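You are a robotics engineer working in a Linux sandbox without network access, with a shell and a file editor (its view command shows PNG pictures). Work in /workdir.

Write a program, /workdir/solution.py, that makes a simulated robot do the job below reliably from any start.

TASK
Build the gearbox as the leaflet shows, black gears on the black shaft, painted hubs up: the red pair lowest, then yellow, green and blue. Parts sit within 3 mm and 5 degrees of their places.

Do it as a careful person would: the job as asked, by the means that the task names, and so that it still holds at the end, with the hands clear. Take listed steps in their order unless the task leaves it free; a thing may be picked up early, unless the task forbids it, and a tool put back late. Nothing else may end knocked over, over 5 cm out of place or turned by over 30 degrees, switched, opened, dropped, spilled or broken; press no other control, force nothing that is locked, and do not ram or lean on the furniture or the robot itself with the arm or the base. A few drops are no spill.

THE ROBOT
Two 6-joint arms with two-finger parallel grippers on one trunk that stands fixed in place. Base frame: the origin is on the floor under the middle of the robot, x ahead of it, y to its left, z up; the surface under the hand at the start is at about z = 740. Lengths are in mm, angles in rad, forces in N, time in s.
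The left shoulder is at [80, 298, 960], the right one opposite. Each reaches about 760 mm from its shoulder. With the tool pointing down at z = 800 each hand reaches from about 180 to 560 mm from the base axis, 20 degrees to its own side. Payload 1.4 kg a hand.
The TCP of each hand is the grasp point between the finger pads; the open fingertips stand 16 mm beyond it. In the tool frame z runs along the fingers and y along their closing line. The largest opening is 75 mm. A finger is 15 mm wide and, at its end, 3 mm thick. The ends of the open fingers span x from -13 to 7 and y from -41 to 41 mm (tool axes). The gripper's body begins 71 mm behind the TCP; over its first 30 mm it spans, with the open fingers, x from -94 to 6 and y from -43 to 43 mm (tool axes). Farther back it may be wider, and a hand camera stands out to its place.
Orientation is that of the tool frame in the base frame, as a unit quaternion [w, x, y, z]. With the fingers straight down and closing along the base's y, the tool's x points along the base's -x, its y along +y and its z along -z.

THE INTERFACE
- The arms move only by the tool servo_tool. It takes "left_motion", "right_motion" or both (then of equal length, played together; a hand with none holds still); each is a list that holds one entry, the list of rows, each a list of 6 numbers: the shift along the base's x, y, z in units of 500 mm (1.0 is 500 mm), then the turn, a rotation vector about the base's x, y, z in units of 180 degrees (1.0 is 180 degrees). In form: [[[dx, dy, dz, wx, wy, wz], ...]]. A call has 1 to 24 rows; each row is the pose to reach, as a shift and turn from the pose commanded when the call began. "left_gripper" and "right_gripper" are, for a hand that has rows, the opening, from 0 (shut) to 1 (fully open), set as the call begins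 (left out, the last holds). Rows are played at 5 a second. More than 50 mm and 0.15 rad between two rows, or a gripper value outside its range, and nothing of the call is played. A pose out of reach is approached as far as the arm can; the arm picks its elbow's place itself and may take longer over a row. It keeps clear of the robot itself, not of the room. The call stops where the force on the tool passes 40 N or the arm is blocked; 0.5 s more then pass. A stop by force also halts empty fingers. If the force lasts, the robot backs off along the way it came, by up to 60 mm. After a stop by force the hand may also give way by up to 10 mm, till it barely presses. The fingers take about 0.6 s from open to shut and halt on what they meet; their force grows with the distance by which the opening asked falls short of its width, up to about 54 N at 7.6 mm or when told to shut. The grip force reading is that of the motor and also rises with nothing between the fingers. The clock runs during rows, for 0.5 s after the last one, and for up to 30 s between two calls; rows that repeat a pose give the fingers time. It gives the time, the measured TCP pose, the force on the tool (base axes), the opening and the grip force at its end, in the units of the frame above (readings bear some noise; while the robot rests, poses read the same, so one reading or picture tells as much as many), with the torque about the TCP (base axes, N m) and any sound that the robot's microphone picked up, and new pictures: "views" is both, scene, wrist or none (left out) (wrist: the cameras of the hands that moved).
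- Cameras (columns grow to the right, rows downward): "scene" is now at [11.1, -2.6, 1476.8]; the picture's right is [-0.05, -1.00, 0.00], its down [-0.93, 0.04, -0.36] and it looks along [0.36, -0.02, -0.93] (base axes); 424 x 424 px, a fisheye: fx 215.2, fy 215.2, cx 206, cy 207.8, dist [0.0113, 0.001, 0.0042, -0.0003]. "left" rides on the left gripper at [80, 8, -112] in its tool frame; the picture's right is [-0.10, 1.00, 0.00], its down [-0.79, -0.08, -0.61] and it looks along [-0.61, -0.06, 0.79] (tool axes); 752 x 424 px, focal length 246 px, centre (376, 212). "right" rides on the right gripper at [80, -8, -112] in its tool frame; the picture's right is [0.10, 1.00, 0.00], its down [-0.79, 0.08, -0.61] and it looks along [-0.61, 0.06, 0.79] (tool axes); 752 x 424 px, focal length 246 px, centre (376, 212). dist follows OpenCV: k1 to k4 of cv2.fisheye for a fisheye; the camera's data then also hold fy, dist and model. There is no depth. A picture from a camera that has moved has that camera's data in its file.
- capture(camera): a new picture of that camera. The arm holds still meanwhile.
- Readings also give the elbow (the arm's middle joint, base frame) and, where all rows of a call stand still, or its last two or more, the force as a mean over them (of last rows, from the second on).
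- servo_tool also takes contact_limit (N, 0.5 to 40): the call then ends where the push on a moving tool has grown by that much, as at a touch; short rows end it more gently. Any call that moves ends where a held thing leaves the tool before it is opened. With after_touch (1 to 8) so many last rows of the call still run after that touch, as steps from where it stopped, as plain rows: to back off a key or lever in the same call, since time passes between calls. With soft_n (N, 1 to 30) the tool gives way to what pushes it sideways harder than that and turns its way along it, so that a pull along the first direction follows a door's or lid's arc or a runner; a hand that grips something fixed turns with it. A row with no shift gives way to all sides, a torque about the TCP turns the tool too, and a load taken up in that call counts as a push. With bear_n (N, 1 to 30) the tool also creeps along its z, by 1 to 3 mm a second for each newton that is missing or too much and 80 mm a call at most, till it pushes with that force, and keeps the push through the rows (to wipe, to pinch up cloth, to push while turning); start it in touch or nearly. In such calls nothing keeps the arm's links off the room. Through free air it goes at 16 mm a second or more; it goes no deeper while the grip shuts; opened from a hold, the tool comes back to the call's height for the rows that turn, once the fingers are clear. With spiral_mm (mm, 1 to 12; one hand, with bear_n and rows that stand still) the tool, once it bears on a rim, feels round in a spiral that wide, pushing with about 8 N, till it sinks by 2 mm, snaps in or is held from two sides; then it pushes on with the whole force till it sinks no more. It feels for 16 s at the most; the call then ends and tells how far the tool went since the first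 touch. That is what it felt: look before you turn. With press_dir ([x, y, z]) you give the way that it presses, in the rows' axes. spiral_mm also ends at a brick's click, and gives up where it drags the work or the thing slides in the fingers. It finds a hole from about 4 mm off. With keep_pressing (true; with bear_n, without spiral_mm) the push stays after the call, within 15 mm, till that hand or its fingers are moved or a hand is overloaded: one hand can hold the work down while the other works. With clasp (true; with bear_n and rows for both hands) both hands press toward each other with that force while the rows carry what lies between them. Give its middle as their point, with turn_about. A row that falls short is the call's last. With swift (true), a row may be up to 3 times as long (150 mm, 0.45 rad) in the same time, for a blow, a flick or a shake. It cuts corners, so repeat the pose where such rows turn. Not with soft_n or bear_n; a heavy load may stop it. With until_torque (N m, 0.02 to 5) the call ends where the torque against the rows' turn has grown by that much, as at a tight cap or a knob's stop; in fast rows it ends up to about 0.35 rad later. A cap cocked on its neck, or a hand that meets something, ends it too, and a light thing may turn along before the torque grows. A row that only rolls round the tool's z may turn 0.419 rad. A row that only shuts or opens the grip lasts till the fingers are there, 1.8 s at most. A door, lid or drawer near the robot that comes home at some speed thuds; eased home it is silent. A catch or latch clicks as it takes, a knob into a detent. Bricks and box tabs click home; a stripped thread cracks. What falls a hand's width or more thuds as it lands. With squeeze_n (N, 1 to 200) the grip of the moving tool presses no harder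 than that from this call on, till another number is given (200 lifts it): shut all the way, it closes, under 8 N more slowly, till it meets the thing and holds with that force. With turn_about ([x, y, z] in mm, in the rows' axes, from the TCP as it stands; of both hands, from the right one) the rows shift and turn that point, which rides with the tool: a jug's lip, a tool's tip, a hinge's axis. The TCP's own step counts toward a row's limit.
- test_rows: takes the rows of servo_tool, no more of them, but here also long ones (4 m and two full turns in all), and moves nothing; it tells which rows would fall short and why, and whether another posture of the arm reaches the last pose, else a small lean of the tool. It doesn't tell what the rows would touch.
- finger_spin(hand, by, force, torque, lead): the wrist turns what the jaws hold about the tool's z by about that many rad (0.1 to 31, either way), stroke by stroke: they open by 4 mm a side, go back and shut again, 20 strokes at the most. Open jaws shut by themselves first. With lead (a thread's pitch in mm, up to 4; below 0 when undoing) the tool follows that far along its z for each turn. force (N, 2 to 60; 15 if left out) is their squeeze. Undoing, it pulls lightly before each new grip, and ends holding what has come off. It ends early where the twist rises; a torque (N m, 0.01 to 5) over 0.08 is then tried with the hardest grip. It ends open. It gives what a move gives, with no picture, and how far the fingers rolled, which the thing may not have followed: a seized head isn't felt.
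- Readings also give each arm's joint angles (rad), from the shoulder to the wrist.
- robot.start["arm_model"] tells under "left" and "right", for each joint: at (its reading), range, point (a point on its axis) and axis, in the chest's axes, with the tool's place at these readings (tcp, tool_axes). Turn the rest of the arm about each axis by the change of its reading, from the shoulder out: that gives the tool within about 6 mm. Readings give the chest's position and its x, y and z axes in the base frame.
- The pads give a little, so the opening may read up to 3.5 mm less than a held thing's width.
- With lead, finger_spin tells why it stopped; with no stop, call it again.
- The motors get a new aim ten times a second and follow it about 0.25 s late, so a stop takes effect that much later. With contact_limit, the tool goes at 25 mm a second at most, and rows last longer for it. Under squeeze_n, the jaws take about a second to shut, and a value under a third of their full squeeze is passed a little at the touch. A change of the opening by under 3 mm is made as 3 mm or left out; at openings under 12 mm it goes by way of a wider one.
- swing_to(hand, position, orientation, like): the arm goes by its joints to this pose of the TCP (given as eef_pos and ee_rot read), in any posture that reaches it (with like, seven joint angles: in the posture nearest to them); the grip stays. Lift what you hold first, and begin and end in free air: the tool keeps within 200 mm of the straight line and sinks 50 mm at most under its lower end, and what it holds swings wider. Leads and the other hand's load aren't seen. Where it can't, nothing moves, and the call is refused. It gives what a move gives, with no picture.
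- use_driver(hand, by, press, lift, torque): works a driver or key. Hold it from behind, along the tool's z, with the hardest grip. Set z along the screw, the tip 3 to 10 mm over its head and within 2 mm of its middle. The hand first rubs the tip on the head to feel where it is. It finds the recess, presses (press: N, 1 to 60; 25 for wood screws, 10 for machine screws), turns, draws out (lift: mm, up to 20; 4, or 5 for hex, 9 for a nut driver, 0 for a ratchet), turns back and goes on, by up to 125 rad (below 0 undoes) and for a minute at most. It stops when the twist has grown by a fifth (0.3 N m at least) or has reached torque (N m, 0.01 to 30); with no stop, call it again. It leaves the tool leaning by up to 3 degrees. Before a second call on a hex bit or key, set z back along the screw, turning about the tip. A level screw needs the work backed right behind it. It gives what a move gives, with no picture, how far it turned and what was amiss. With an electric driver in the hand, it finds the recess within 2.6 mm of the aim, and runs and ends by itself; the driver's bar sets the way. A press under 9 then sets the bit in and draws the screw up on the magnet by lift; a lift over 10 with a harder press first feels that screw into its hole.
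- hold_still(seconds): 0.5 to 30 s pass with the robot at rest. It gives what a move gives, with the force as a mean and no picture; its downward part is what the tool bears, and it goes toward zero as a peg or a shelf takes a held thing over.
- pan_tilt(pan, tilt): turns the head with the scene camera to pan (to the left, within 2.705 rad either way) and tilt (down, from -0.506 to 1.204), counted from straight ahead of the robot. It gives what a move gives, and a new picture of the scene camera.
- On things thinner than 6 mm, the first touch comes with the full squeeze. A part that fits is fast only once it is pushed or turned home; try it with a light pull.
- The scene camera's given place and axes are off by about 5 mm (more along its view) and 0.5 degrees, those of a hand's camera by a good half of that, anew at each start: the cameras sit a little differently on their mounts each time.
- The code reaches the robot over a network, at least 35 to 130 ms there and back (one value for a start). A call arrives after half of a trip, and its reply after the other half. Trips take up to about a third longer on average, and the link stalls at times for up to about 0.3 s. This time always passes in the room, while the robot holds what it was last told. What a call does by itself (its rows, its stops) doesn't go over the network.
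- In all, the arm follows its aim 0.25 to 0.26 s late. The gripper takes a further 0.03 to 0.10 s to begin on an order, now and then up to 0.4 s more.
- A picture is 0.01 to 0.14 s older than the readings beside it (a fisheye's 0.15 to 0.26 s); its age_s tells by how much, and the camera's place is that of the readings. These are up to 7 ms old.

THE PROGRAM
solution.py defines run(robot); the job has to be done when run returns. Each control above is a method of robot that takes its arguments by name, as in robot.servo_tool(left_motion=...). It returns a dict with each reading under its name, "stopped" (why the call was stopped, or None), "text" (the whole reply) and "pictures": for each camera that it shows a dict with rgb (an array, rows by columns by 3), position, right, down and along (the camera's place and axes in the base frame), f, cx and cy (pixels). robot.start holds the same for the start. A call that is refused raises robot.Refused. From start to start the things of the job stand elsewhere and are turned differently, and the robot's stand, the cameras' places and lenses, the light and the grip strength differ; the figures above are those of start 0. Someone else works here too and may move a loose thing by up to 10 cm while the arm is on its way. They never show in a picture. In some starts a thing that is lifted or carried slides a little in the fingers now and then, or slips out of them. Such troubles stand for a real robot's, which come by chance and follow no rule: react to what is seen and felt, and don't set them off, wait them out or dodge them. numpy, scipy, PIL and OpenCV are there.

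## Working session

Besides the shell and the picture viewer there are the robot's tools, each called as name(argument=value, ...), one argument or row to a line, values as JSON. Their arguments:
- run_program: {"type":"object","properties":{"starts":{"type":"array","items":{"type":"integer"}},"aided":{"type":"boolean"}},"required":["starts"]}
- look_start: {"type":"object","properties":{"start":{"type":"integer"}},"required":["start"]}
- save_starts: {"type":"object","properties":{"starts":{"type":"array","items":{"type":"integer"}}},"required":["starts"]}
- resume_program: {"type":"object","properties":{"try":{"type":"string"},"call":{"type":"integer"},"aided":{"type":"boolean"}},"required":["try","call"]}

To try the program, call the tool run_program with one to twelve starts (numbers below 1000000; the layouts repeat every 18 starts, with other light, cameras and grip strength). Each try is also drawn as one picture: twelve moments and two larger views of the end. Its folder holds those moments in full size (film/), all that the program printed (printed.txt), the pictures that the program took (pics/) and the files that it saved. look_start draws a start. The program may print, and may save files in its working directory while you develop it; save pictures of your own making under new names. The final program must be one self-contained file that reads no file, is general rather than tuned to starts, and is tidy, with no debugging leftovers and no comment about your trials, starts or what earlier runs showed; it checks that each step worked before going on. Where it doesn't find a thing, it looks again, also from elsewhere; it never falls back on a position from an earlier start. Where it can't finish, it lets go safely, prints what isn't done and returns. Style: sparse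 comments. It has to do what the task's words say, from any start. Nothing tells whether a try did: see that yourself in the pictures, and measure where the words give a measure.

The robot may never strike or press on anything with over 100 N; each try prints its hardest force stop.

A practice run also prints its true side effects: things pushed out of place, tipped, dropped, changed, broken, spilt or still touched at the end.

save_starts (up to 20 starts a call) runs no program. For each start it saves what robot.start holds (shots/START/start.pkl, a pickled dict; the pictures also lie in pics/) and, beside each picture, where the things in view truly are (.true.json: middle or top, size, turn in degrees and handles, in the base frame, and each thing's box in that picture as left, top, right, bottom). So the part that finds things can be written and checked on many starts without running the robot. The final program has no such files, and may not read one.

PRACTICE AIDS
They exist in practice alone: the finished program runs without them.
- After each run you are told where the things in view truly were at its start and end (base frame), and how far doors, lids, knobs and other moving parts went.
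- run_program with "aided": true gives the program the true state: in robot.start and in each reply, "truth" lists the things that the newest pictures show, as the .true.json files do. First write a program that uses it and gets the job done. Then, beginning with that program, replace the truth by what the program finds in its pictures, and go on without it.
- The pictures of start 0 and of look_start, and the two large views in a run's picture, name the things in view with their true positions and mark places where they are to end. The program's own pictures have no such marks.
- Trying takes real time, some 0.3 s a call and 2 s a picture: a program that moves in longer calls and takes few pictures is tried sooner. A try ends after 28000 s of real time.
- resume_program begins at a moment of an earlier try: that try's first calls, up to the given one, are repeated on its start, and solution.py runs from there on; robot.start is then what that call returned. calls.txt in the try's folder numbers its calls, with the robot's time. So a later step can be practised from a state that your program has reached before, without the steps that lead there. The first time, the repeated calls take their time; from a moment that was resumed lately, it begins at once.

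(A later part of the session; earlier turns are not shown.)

View /workdir/tmp/a.png

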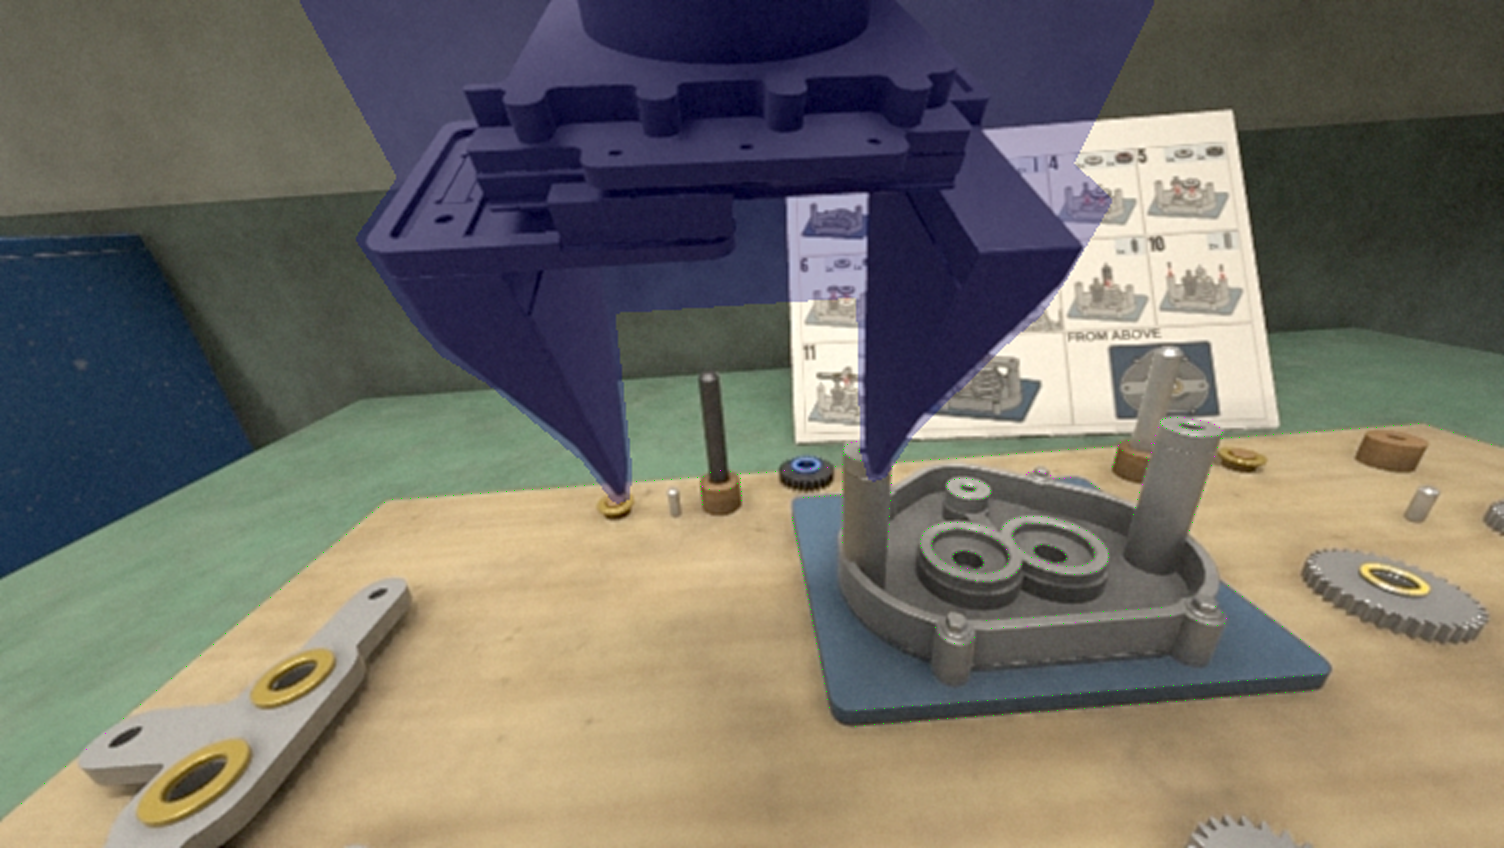

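```bash
cd /workdir; ls; ls dev tmp runs; wc -l dev/*.py; cat dev/kin.py
```

```text
dev
pics
runs
shots
solution.py
start0
tmp
dev:
__pycache__
arm.py
dbg.py
kin.py
meas.py
ortho.py
sfm.py
simple.py
vision.py

runs:
002_start1
003_start0
004_start0
004_start10
005_start0
006_start0
007_start0
008_start0

tmp:
a.png
al.py
al2.py
b.png
c.png
e1.py
f1.py
g1.py
g2.py
g3.py
k.py
m1.py
t1.py
tab.py
v.py
  106 dev/arm.py
   10 dev/dbg.py
   73 dev/kin.py
   37 dev/meas.py
   28 dev/ortho.py
   75 dev/sfm.py
   24 dev/simple.py
  303 dev/vision.py
  656 total
import numpy as np
from scipy.spatial.transform import Rotation as Rot

SIDE = {'left': 1.0, 'right': -1.0}
Q_HOME = np.array([0, 0, np.pi / 2, np.pi / 2, np.pi / 2, 0])
Q_LOW = np.array([-2.583, -1.536, 0.035, -1.536, 0.035, -2.059])
Q_HIGH = np.array([3.019, 2.059, 3.054, 1.536, 3.107, 2.059])
DOWN = np.diag([-1.0, 1.0, -1.0])
UP = np.array([0.0, 0.0, 1.0])


def rotvec(w):
    a = np.linalg.norm(w)
    if a < 1e-12:
        return np.eye(3)
    x, y, z = np.asarray(w) / a
    k = np.array([[0, -z, y], [z, 0, -x], [-y, x, 0]])
    return np.eye(3) + np.sin(a) * k + (1 - np.cos(a)) * k @ k


def logrot(m):
    return Rot.from_matrix(m).as_rotvec()


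def unit(v):
    return np.asarray(v, float) / np.linalg.norm(v)


def tool_rot(yaw, pitch):
    return rotvec([0, 0, yaw]) @ rotvec([0, -pitch, 0]) @ DOWN


def chain(side, q):
    """Joint points, joint axes, TCP and tool axes of an arm at the joint angles q."""
    y = 300 * side
    pts = np.array([[60, y, 920], [80, y, 960], [80, y, 1224], [325, y, 1284], [364.5, y, 1210], [325, y, 1174.7]])
    axes = np.array([[0, 0, -side], [0, 1, 0], [0, 1, 0], [0, 1, 0], [side, 0, 0], [0, 0, side]], float)
    tcp, tool = np.array([281, y, 1043.7]), DOWN
    for j in range(6):
        r = rotvec(axes[j] * (q[j] - Q_HOME[j]))
        pts[j + 1:] = (pts[j + 1:] - pts[j]) @ r.T + pts[j]
        axes[j + 1:] = axes[j + 1:] @ r.T
        tcp, tool = r @ (tcp - pts[j]) + pts[j], r @ tool
    return pts, axes, tcp, tool


def joints_for(side, p, r):
    """Elbow-up joint angles for a tool pose, or None out of reach."""
    mirror = np.diag([1, side, 1])
    p, r = mirror @ p, mirror @ r @ mirror
    w = p - 44 * r[:, 0] - 166.3 * r[:, 2] - [60, 300, 960]
    turn = np.arctan2(w[1], w[0])
    r = rotvec([0, 0, -turn]) @ r
    z = r[:, 2]
    q5 = np.arcsin(np.clip(z[1], -1, 1))
    phi = np.arctan2(-z[0], -z[2])
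    m = (rotvec([0, phi, 0]) @ rotvec([q5, 0, 0])).T @ r @ DOWN
    u, v = np.hypot(w[0], w[1]) - 20 + 74 * np.sin(phi), w[2] + 74 * np.cos(phi)
    d, fore = np.hypot(u, v), np.hypot(245, 60)
    if not 60 < d < 264 + fore:
        return None
    q2 = np.arctan2(u, v) - np.arccos((264 ** 2 + d * d - fore ** 2) / (2 * 264 * d))
    q3 = np.arccos((d * d - 264 ** 2 - fore ** 2) / (2 * 264 * fore)) + np.arctan2(60, 245)
    q4 = phi - q2 - (q3 - np.pi / 2) + np.pi / 2
    return np.array([-turn, q2, q3, q4, q5 + np.pi / 2, np.arctan2(m[1, 0], m[0, 0])])


def margin(side, p, r):
    """How far (rad) the pose lies inside the joint ranges; the elbow counts as stretched at 0.4."""
    q = joints_for(side, p, r)
    if q is None:
        return -1.0
    return min(np.min(q - Q_LOW), np.min(Q_HIGH - q), (q[2] - 0.4) / 2)
```

```bash
cd /workdir; cat dev/vision.py
```

```text
import cv2
import numpy as np
from kin import *

# The board frame: origin on the board midway between the bearing seats, x away from the robot, z up.
TABLE = -14.0
BOARD = (-180.0, 150.0, 420.0)
BASE = (-66.0, 93.0, 102.0, 9.2)
SEAT_Y, SEAT_FLOOR, SEAT_TOP = 21.0, 23.5, 30.0
PILLAR_Y, PILLAR_TOP = 74.0, 89.8
BOSS_X, BOSS_TOP = 49.8, 34.2
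RIM_TOP = 33.4
RIM = [(-51.5, 0), (-51.5, 40), (-48, 54), (-36, 72), (-20, 82), (0, 86), (20, 82), (37, 70), (55, 47), (72, 24), (81, 8)]
HOLDER_X, HOLDER_Y, HOLDER_TOP, PEG_Y = 105.0, 150.0, 21.0, 225.0

LIGHT = np.array([1, 1, 1]) / 3
BLUE = np.array([-0.6, 0, 0.6])
RED = np.array([0.7, -0.7, 0])
YELLOW = np.array([0.35, 0.35, -0.7])
GREEN = np.array([-0.5, 1, -0.5])
ANY = np.zeros(3)


def across(axis):
    """Two unit vectors at right angles to the axis and to each other."""
    a = unit(np.cross([0, 1, 0] if abs(axis[1]) < 0.8 else [1, 0, 0], axis))
    return a, np.cross(axis, a)


def edges(x, tangent, outward, tint):
    """Edge samples: place, tangent, outward direction, and the colour that is stronger on the inner side."""
    return np.stack(np.broadcast_arrays(x, tangent, outward, tint), 1).astype(float)


def segment(a, b, outward, tint, n):
    a, b = np.array(a, float), np.array(b, float)
    return edges(a + (b - a) * np.linspace(0, 1, n)[:, None], unit(b - a), outward, tint)


def circle(centre, radius, tint, n=32, axis=UP):
    a, b = across(axis)
    t = np.arange(n)[:, None] * 2 * np.pi / n
    out = a * np.cos(t) + b * np.sin(t)
    return edges(centre + radius * out, np.cross(axis, out), out, tint)


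def flanks(foot, axis, radius, low, high, eye, tint, n):
    """The two outlines of a cylinder as seen from the eye."""
    to = eye - foot
    to = to - axis * (to @ axis)
    c = min(radius / np.linalg.norm(to), 0.9)
    outs = [unit(to) * c + s * np.cross(axis, unit(to)) * np.sqrt(1 - c * c) for s in (1, -1)]
    return np.concatenate([segment(foot + radius * o + low * axis, foot + radius * o + high * axis, o, tint, n) for o in outs])


def hidden(x, eye, solids):
    """Which points lie behind one of the cylinders (foot, axis, radius, height)."""
    out = np.zeros(len(x), bool)
    ray = eye - x
    length = np.linalg.norm(ray, axis=1)
    ray = ray / length[:, None]
    for foot, axis, radius, height in solids:
        d = x - foot
        dz, rz = d @ axis, ray @ axis + 1e-9
        a, b, c = 1 - rz * rz + 1e-9, np.sum(d * ray, 1) - dz * rz, np.sum(d * d, 1) - dz * dz - radius ** 2
        root = np.sqrt(np.maximum(b * b - a * c, 0))
        t0, t1 = -dz / rz, (height - dz) / rz
        near = np.maximum(np.maximum((-b - root) / a, np.minimum(t0, t1)), 1.0)
        out |= np.minimum(np.minimum((-b + root) / a, np.maximum(t0, t1)), length) > near + 0.3
    return out


def finger_edges(width):
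    lines = [([-7.0, -0.24, 13], [-37.6, 1.1, -22], [-1, -1, 0], 14), ([6.1, 2.6, 14], [6.5, 5.4, -3], [0, 1, 0], 8),
             ([6.5, 5.5, -8], [7.3, 16.7, -38], [0, 1, 0], 12)]
    one = np.concatenate([segment(a, b, out, -LIGHT, n) for a, b, out, n in lines])
    one[:, 0, 1] += width / 2
    other = one.copy()
    other[:, :3, 1] *= -1
    return np.concatenate([one, other])


# Slices of a finger along the tool's z: z, back edge, front edge, thickness.
FINGER = np.array([[15.5, -4, 6.3, 2.6], [-6, -23.5, 6.6, 5.5], [-38, -53, 7.3, 17], [-47, -68, 7.3, 22], [-55, -94, 7.3, 23],
                   [-71, -94, 7.3, 23]])


def hand_hulls(width):
    hulls = []
    for s in (1, -1):
        for a, b in zip(FINGER, FINGER[1:]):
            hulls.append([[x, s * (width / 2 + y), z] for z, back, front, thick in (a, b) for x in (back, front) for y in (0, thick)])
    hulls.append([[x, y, z] for x in (-94, 10) for y in (-48, 48) for z in (-57, -100)])
    return np.array(hulls, float)


class View:
    """A picture and the pose of its camera in the board frame."""

    def __init__(self, pic, eye, axes):
        self.img = pic['rgb'].astype(np.float32)
        self.f, self.mid, self.dist = pic['f'], np.array([pic['cx'], pic['cy']]) - 0.5, pic.get('dist')
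        self.eye, self.axes = eye, axes
        self.blind = np.zeros(self.img.shape[:2], np.uint8)

    def project(self, x):
        p = (x - self.eye) @ self.axes
        if self.dist is None:
            return np.clip(p[..., :2] / np.maximum(p[..., 2:], 5) * self.f + self.mid, -9e3, 9e3)
        r = np.linalg.norm(p[..., :2], axis=-1, keepdims=True) + 1e-9
        t = np.arctan2(r, p[..., 2:])
        return p[..., :2] / r * t * np.polyval([*self.dist[::-1], 1], t * t) * self.f + self.mid

    def rays(self, uv):
        d = (uv - self.mid) / self.f
        return np.concatenate([d, np.ones_like(d[..., :1])], -1) @ self.axes.T

    def sample(self, img, uv):
        flat = np.asarray(uv, np.float32).reshape(-1, 2)
        n = len(flat)
        flat = np.concatenate([flat, np.zeros((1024 - n % 1024, 2), np.float32)]).reshape(-1, 1024, 2)
        got = cv2.remap(img, flat, None, cv2.INTER_LINEAR)
        return got.reshape(-1, *img.shape[2:])[:n].reshape(*np.shape(uv)[:-1], *img.shape[2:])

    def shows(self, x):
        uv = np.rint(self.project(x)).astype(int)
        h, w = self.blind.shape
        inside = (uv[..., 0] > 2) & (uv[..., 0] < w - 3) & (uv[..., 1] > 2) & (uv[..., 1] < h - 3)
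        return inside & (self.blind[np.clip(uv[..., 1], 0, h - 1), np.clip(uv[..., 0], 0, w - 1)] == 0)

    def cover(self, hulls, grow):
        mask = np.zeros_like(self.blind)
        for hull in hulls:
            cv2.fillConvexPoly(mask, cv2.convexHull(np.rint(self.project(hull)).astype(np.int32)), 1)
        self.blind |= cv2.dilate(mask, cv2.getStructuringElement(cv2.MORPH_ELLIPSE, (2 * grow + 1,) * 2))

    def normals(self, e):
        uv = self.project(e[:, 0])
        t = self.project(e[:, 0] + 0.1 * e[:, 1]) - uv
        t /= np.linalg.norm(t, axis=1, keepdims=True) + 1e-12
        n = t[:, ::-1] * [1, -1]
        return uv, t, n * np.sign(np.sum(n * (self.project(e[:, 0] + 0.1 * e[:, 2]) - uv), 1, keepdims=True))

    @staticmethod
    def contrast(step, tint):
        """How well colour steps (inner less outer side) agree with the edges' tints."""
        return np.where(tint.any(-1), np.sum(step * tint, -1), np.linalg.norm(step, axis=-1) / 1.7)

    def match(self, e, reach):
        """For each sample the nearest fitting edge in the picture: found, pixel, normal."""
        uv, t, n = self.normals(e)
        s = np.arange(-reach - 1, reach + 1.01, 0.5)
        line = uv[:, None] + s[:, None] * n[:, None]
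        profile = sum(self.sample(self.img, line + k * t[:, None]) for k in (-1, 0, 1)) / 3
        g = self.contrast(profile[:, :-2] - profile[:, 2:], e[:, None, 3])
        s, mid = s[2:-2], g[:, 1:-1]
        peak = (mid >= g[:, :-2]) & (mid >= g[:, 2:]) & (mid > 3.5)
        k = np.argmax(peak * np.sqrt(np.abs(mid)) * np.exp(-0.5 * (s / reach) ** 2), 1)
        i = np.arange(len(e))
        a, b, c = g[i, k], g[i, k + 1], g[i, k + 2]
        found = peak[i, k]
        return found, uv + (found * (s[k] + 0.25 * (a - c) / np.minimum(a - 2 * b + c, -1e-6)))[:, None] * n, n


def fit_edges(state, x, prior, reaches):
    """Fits parameters x with prior information matrix `prior` about zero.

    state(x) sets the model up and gives (view, edge samples, usable) triples.
    Returns x, the pictures' information matrix and the share of samples that lie on an edge.
    """
    x = np.array(x, float)
    info, share = np.zeros((len(x), len(x))), 0.0
    for reach in reaches:
        found, total = [], 0
        for view, e, usable in state(x):
            usable = usable()
            ok, uv, n = view.match(e, reach)
            found.append((ok & usable, uv, n))
            total += usable.sum()

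        def misfit(y):
            return np.concatenate([np.sum((view.project(e[:, 0]) - uv) * n, 1)[ok] for (view, e, _), (ok, uv, n) in zip(state(y), found)])

        r = misfit(x)
        if len(r) < 6:
            return x, np.zeros_like(info), 0.0
        jac = np.array([misfit(x + 1e-4 * d) - r for d in np.eye(len(x))]).T / 1e-4
        step = np.zeros(len(x))
        for scale in np.maximum(0.35, reach * np.array([0.6, 0.4, 0.3, 0.2, 0.2])):
            w = 1 / (1 + ((r + jac @ step) / scale) ** 2) ** 2 / (2 * scale) ** 2
            info = jac.T @ (jac * w[:, None])
            step = -np.linalg.solve(info + prior, jac.T @ (w * r) + prior @ x)
        x += step
        share = np.sum(np.abs(r + jac @ step) < 0.7) / total
    state(x)
    return x, info, share


def rectangle_edges(x0, x1, y, low, high, eye, tint, trim, step):
    out = []
    for a, b, o in (([x0, -y], [x0, y], [-1, 0]), ([x1, -y], [x1, y], [1, 0]), ([x0, y], [x1, y], [0, 1]), ([x0, -y], [x1, -y], [0, -1])):
        d = unit(np.subtract(b, a)) * trim
        facing = (eye[:2] - a) @ o / (eye[2] - high) * (high - low)
        levels = [(low, tint), (high, LIGHT)] if facing > 3 else [(low if facing > 0 else high, tint)]
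        for z, t in levels:
            out.append(segment([*(a + d), z], [*(b - d), z], [*o, 0], t, int(np.linalg.norm(np.subtract(b, a)) / step)))
    return np.concatenate(out)


def board_edges(eye):
    out = [rectangle_edges(*BOARD, TABLE, 0, eye, RED, 4, 7), rectangle_edges(*BASE[:3], 0, BASE[3], eye, BLUE, 9, 4),
           circle([BOSS_X, 0, BOSS_TOP], 12, LIGHT, 20), circle([BOSS_X, 0, BOSS_TOP], 3.9, -LIGHT, 10),
           segment([-53.55, -36, RIM_TOP], [-53.55, 36, RIM_TOP], [-1, 0, 0], LIGHT, 16),
           segment([-49.2, -36, RIM_TOP], [-49.2, 36, RIM_TOP], [1, 0, 0], LIGHT, 16)]
    for s in (1, -1):
        seat = circle([0, s * SEAT_Y, SEAT_TOP + 0.2], 23.4, LIGHT, 40)
        out += [seat[s * seat[:, 0, 1] > 2], circle([0, s * PILLAR_Y, PILLAR_TOP], 10.95, LIGHT, 24),
                circle([0, s * PILLAR_Y, PILLAR_TOP], 3.9, -LIGHT, 12), circle([0, s * SEAT_Y, SEAT_TOP - 0.2], 17.8, -LIGHT, 30),
                circle([0, s * SEAT_Y, SEAT_FLOOR], 7.3, -LIGHT, 14),
                flanks(np.array([0, s * PILLAR_Y, 0]), UP, 11, 38, PILLAR_TOP - 3, eye, ANY, 12),
                circle([HOLDER_X, s * HOLDER_Y, HOLDER_TOP], 14.1, ANY, 12),
                flanks(np.array([HOLDER_X, s * HOLDER_Y, 0]), UP, 14, 3, HOLDER_TOP - 3, eye, -LIGHT, 5)]
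        for x, y in ((-52, 50), (58.1, 47.8)):
            boss = circle([x, s * y, 32.8], 7.45, LIGHT, 14)
            out.append(boss[boss[:, 2] @ unit([x, s * y * 0.6, 0]) > 0.1])
    return np.concatenate(out)


def fixture_solids():
    """The housing, the holders and the pegs as upright cylinders."""
    rows = [(BOSS_X, 0, 11.6, BOSS_TOP - 0.4), (95, -310, 12, 20)]
    for s in (1, -1):
        rows += [(0, s * PILLAR_Y, 10.6, PILLAR_TOP - 0.4), (HOLDER_X, s * HOLDER_Y, 13.6, HOLDER_TOP - 0.4),
                 (HOLDER_X, s * PEG_Y, 9, 10), (-127, s * PEG_Y, 9, 7), (-52, s * 50, 7, 32.4), (58, s * 48, 7, 32.4)]
    return [(np.array([x, y, 0.0]), UP, r, h) for x, y, r, h in rows]


def housing_hull():
    return np.array([[x * 1.03, s * y * 1.03, z] for x, y in RIM for s in (1, -1) for z in (BASE[3], RIM_TOP)])


def behind_housing(view, x):
    """Which points of the base plate and the board the housing's wall hides."""
    hull = cv2.convexHull(np.rint(view.project(housing_hull())).astype(np.int32))
    mask = cv2.fillConvexPoly(np.zeros_like(view.blind), hull, 255)
    return (view.sample(mask, view.project(x)) > 0) & (x[:, 2] < BASE[3] + 1)


def swing_onto_board(view, e, span):
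    """Turns the camera to the orientation within span at which most edge samples meet an edge."""
    uv, _, n = view.normals(e)
    soft = cv2.GaussianBlur(view.img, (0, 0), 2.0)
    gx, gy = (cv2.Sobel(soft, cv2.CV_32F, *d) / 8 for d in ((1, 0), (0, 1)))
    step = np.arange(-span, span + 1e-6, 0.012)
    rays, best = view.rays(uv) @ view.axes, (-1, None)
    for roll in step[::2]:
        turns = np.array([rotvec([a, b, roll]) for a in step for b in step])
        p = rays @ turns
        at = p[..., :2] / p[..., 2:] * view.f + view.mid
        drop = -(view.sample(gx, at) * n[:, :1] + view.sample(gy, at) * n[:, 1:])
        score = np.sum(np.tanh(view.contrast(drop, e[:, 3]) / 4) * (view.sample(view.blind, at) == 0), 1)
        best = max(best, (score.max(), turns[score.argmax()]), key=lambda b: b[0])
    view.axes = view.axes @ best[1]


def locate_camera(view, cov, solids):
    """Corrects the camera's pose by the board's edges. Returns the correction, its information and the share matched."""
    eye, axes = view.eye, view.axes
    e = board_edges(eye)
    doubt = view.f * np.sqrt(np.trace(cov[3:, 3:]) + np.trace(cov[:3, :3]) / 200 ** 2)

    def usable():
        return view.shows(e[:, 0]) & ~hidden(e[:, 0], view.eye, solids) & ~behind_housing(view, e[:, 0])

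    def state(x):
        view.eye, view.axes = eye + x[:3], rotvec(x[3:]) @ axes
        return [(view, e, usable)]

    if doubt > 12:
        swing_onto_board(view, e[usable() & e[:, 3].any(1)], min(doubt / view.f, 0.132))
    reaches = [r for r in (10, 8, 6, 5, 4) if r < 2 * doubt] + [3, 2, 1.5]
    return fit_edges(state, np.r_[0, 0, 0, logrot(view.axes @ axes.T)], np.linalg.inv(cov), reaches)


def find_board(pic):
    """The board frame's origin and turn in the base frame from a picture of the head camera, and the match's quality."""
    view = View(pic, np.array(pic['position']), np.array([pic['right'], pic['down'], pic['along']]).T)
    cell, z = 3.0, 754.0
    xs, ys = np.arange(100, 1000, cell), np.arange(-850, 850, cell)
    top = view.sample(view.img, view.project(np.stack(np.broadcast_arrays(xs[:, None], ys, z), -1)))
    red, green, blue = np.moveaxis(top / (top.sum(-1, keepdims=True) + 30), -1, 0)
    warm, cold = np.tanh((red - green) * 25), np.clip((blue - red) * 15, 0, 1)
    gx, gy = np.meshgrid(np.arange(-70, 71) * cell, np.arange(-160, 161) * cell, indexing='ij')
    best = (-1, None, 0)
    for turn in np.radians(np.arange(-20, 21, 2.0)):
        x, y = gx * np.cos(turn) + gy * np.sin(turn), gy * np.cos(turn) - gx * np.sin(turn)
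        depth = np.minimum(np.minimum(x - BOARD[0], BOARD[1] - x), BOARD[2] - abs(y))
        inner = np.minimum(np.minimum(x - BASE[0], BASE[1] - x), BASE[2] - abs(y))
        border, plate = np.sign(depth) * (abs(depth) < 24), 1.0 * (inner > 0) * (np.hypot(x, y) > 90)
        score = sum(cv2.matchTemplate(np.float32(m), np.float32(k / abs(k).sum()), cv2.TM_CCORR) for m, k in ((warm, border), (cold, plate)))
        i, j = np.unravel_index(score.argmax(), score.shape)
        best = max(best, (score[i, j], np.array([xs[i + 70], ys[j + 160], z]), turn), key=lambda b: b[0])
    return best[1], best[2], best[0]
```

```bash
cd /workdir; cat dev/arm.py; cat dev/simple.py; cat dev/dbg.py; cat tmp/t1.py; cat tmp/v.py
```

```text
import numpy as np
from kin import *
from vision import *

# Unknowns of an arm: joint offsets, sag of joints 2 to 4, pose of the arm's foot, pose of the hand on the wrist.
ERROR_SPREAD = np.r_[np.radians([0.8, 0.8, 0.8, 2.5, 2, 2]), np.radians([0.12, 0.15, 0.5]), 12, 12, 8, np.radians([0.6, 0.6, 1.5]),
                     2, 2, 2, np.radians([1, 1, 1])]
PLAY = np.diag(np.r_[0.5, 0.5, 0.5, np.radians([0.12] * 3)] ** 2)
DEAD_BAND = np.radians([0.08, 0.25, 0.12, 0.55, 0.5, 0.5])


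def quat_rot(q):
    return Rot.from_quat([q[1], q[2], q[3], q[0]]).as_matrix()


def pose_gap(a, b):
    return np.r_[a[0] - b[0], logrot(a[1] @ b[1].T)]


class Arm:
    def __init__(self, robot, name, reply):
        self.robot, self.name, self.side = robot, name, SIDE[name]
        self.origin, self.turn = np.zeros(3), np.eye(3)
        self.err, self.cov = np.zeros(len(ERROR_SPREAD)), np.diag(ERROR_SPREAD ** 2)
        self.nudge = np.zeros(6)
        self.read(reply)
        self.aim = self.q.copy()
        pic, tool = reply['pictures'][name], quat_rot(reply[name + '_ee_rot'])
        self.mount = (tool.T @ np.subtract(pic['position'], reply[name + '_eef_pos']),
                      Rot.from_matrix(tool.T @ np.array([pic['right'], pic['down'], pic['along']]).T).as_matrix())

    def read(self, reply):
        """Takes the joint angles from all readings together, as each is rounded."""
        self.reply = reply
        q = np.delete(reply[self.name + '_joint angles'], 2)
        pts, axes, tcp, tool = chain(self.side, q)
        gap = pose_gap((np.array(reply[self.name + '_eef_pos']), quat_rot(reply[self.name + '_ee_rot'])), (tcp, tool))
        weight = 1 / np.r_[[0.1] * 3, [0.0008] * 3, [0.001] * 6]
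        jac = np.r_[np.cross(axes, tcp - pts).T, axes.T, np.eye(6)]
        self.q = q + np.linalg.lstsq(jac * weight[:, None], np.r_[gap, np.zeros(6)] * weight, rcond=None)[0]
        self.width, self.force = reply[self.name + '_gripper_width'], np.array(reply[self.name + '_force'])

    def model(self, q, err):
        """The hand's true pose in the board frame at joint readings q."""
        pts, axes, tcp, tool = chain(self.side, q)
        masses = [((pts[1] + pts[2]) / 2, 12), ((pts[2] + pts[3]) / 2, 9), (pts[4], 4.5), (tcp - tool @ [35, 0, 115], 9)]
        load = [sum(m * np.cross(UP, c - pts[j]) @ axes[j] for c, m in masses[j - 1:]) / 1000 for j in (1, 2, 3)]
        _, _, tcp, tool = chain(self.side, q + err[:6] + np.r_[0, err[6:9] * (np.array(load) - [6, 4, 0.3]), 0, 0])
        foot, pivot = rotvec(err[12:15]), np.array([450, 150 * self.side, 800])
        p = foot @ (tcp + tool @ err[15:18] - pivot) + pivot + err[9:12]
        return self.turn.T @ (p - self.origin), self.turn.T @ foot @ tool @ rotvec(err[18:21])

    def pose(self, q=None):
        p, r = self.model(self.q if q is None else q, self.err)
        return p + self.nudge[:3], rotvec(self.nudge[3:]) @ r

    def joints(self, p, r):
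        """The joint readings at which the hand truly has this pose."""
        aim_p, aim_r = self.turn @ p + self.origin, self.turn @ r
        for _ in range(3):
            q = joints_for(self.side, aim_p, aim_r)
            if q is None:
                return None
            got_p, got_r = self.pose(q)
            aim_p, aim_r = aim_p + self.turn @ (p - got_p), aim_r @ got_r.T @ r
        return joints_for(self.side, aim_p, aim_r)

    def camera(self, p, r):
        return p + r @ self.mount[0], r @ self.mount[1]

    def fit_mount(self, shots):
        """Finds the camera's true place on the hand from the outlines of the open fingers."""
        place, axes = self.mount
        views = [(View(pic, place, axes), finger_edges(width)) for pic, width in shots]

        def state(x):
            for view, _ in views:
                view.eye, view.axes = place + x[:3], rotvec(x[3:]) @ axes
            return [(view, e, lambda e=e: np.ones(len(e), bool)) for view, e in views]

        x, _, share = fit_edges(state, np.zeros(6), np.diag(1 / np.r_[3, 2, 3.5, [0.004] * 3] ** 2), (14, 10, 6, 4, 2, 1.5))
        self.mount = views[0][0].eye, views[0][0].axes
        return share

    def make_view(self, pic, solids):
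        """Places a picture in the board frame, and learns from it how the arm errs."""
        guess = self.model(self.q, self.err)
        eye, axes = self.camera(*guess)
        view = View(pic, *self.mount)
        view.cover(hand_hulls(self.width), 2)
        view.eye, view.axes = eye, axes
        jac = np.array([pose_gap(self.camera(*self.model(self.q, self.err + 0.01 * d)), (eye, axes)) / 0.01 / d.sum()
                        for d in np.diag(ERROR_SPREAD)]).T
        cov = jac @ self.cov @ jac.T + PLAY
        x, info, view.share = locate_camera(view, cov, solids)
        if view.share > 0.45:
            gain = self.cov @ jac.T @ np.linalg.inv(cov)
            self.err = self.err + gain @ x
            self.cov = self.cov - gain @ (cov - np.linalg.inv(np.linalg.inv(cov) + info)) @ gain.T
        else:
            view.eye, view.axes = eye, axes
        tool = view.axes @ self.mount[1].T
        view.hand = view.eye - tool @ self.mount[0], tool
        view.width, view.surprise = self.width, x
        self.nudge = pose_gap(view.hand, self.model(self.q, self.err))
        return view
import sys,pickle
sys.path.insert(0,'/workdir/dev')
from kin import *
def Rq(q): return Rot.from_quat([q[1],q[2],q[3],q[0]]).as_matrix()
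class S:
    def __init__(s,robot):
        s.robot=robot; s.r=robot.start; s.log=[]
        s.cmd={h:s.meas(h) for h in SIDE}
    def meas(s,h): return [np.array(s.r[h+'_eef_pos']),Rq(s.r[h+'_ee_rot'])]
    def go(s,h,p,R,views='none',step=30,hold=2,**k):
        p=np.array(p,float)
        d=p-s.cmd[h][0]; w=logrot(R@s.cmd[h][1].T)
        n=int(max(np.linalg.norm(d)/step,np.linalg.norm(w)/(0.004*step),0))+1
        n=min(n,24-hold)
        rows=[list(d*(i+1)/n/500)+list(w*(i+1)/n/np.pi) for i in range(n)]
        rows+= [rows[-1]]*hold
        if 'grip' in k: k[h+'_gripper']=k.pop('grip')
        s.r=s.robot.servo_tool(**{h+'_motion':[rows]},views=views,**k)
        s.cmd[h]=[p,R]
        if s.r['stopped'] or 'out of reach' in s.r['text']:
            print('STOP',h,p,s.r['stopped'],[l for l in s.r['text'].split('\n') if 'reach' in l]); s.cmd[h]=s.meas(h)
        s.log.append(dict(h=h,cmd=(p,R),r=s.r))
        return s.r
    def save(s,f='log.pkl'): pickle.dump([dict(h=None,r=s.robot.start)]+s.log,open(f,'wb'))
import cv2,numpy as np
def overlay(view,e,ok=None,sc=2,gam=.75):
    im=(255*(np.clip(view.img,0,255)/255)**gam).astype(np.uint8); im[view.blind>0]=im[view.blind>0]*.7+[0,0,40]
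    im=cv2.resize(im,None,fx=sc,fy=sc,interpolation=cv2.INTER_CUBIC)
    if len(e):
        f,uv,n=view.match(e,1.5);p=view.project(e[:,0]);good=f&(np.linalg.norm(uv-p,axis=1)<.7)
        for k,u in enumerate(p):
            if ok is None or ok[k]: cv2.circle(im,tuple(np.rint((u+.5)*sc-.5).astype(int).tolist()),1 if sc>2 else 0,(0,255,0) if good[k] else (255,0,255),-1)
    return np.ascontiguousarray(im[::-1,::-1])
def save(f,im): cv2.imwrite(f,im[...,::-1])
import sys,pickle,time; sys.path.insert(0,'dev')
from arm import *
from dbg import *
np.set_printoptions(suppress=True,precision=2,linewidth=160)
for s in range(18):
    d=pickle.load(open(f'shots/{s}/start.pkl','rb'));o,t,q=find_board(d['pictures']['scene']);print(s,o[:2],np.degrees(t).round(),round(q,2),end='; ')
for run in('runs/004_start0','runs/004_start10'):
  log=pickle.load(open(run+'/log.pkl','rb'));o,t,q=find_board(log[0]['r']['pictures']['scene'])
  for h in SIDE:
    a=Arm(None,h,log[0]['r']);a.origin=o;a.turn=rotvec([0,0,t]);m0=a.mount[0]
    L=[l['r'] for l in log if h in l['r'].get('pictures',{})]
    print(h,a.fit_mount([(r['pictures'][h],75) for r in L[:3]]),a.mount[0]-m0);S=[]
    for k,r in enumerate(L[1:]):
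        a.read(r);t0=time.time();v=a.make_view(r['pictures'][h],fixture_solids());S.append(np.r_[v.surprise[:3],np.degrees(v.surprise[3:]),v.share])
        if k<5: print(S[-1],round(time.time()-t0,2))
        if k==21 and h=='left': e=board_edges(v.eye);save('tmp/a.png',overlay(v,e,v.shows(e[:,0])&~hidden(e[:,0],v.eye,fixture_solids())&~behind_housing(v,e[:,0])))
    S=np.array(S);print('rms',np.sqrt((S[5:]**2).mean(0)),S[:,6].min());print(a.err/ERROR_SPREAD)
import sys
from PIL import Image
# usage: v.py out scale cols files...   (wrist pictures are rotated 180)
out,sc,cols=sys.argv[1],float(sys.argv[2]),int(sys.argv[3])
ims=[]
for f in sys.argv[4:]:
    crop=None
    if ':' in f: f,c=f.split(':'); crop=tuple(map(int,c.split(',')))
    im=Image.open(f).convert('RGB')
    if im.size==(752,424): im=im.rotate(180)
    if crop: im=im.crop(crop)
    ims.append(im.resize((int(im.width*sc),int(im.height*sc)),Image.LANCZOS))
w=max(i.width for i in ims);h=max(i.height for i in ims)
rows=(len(ims)+cols-1)//cols
o=Image.new('RGB',(w*cols,h*rows))
for k,i in enumerate(ims): o.paste(i,(k%cols*w,k//cols*h))
o.save(out)
```

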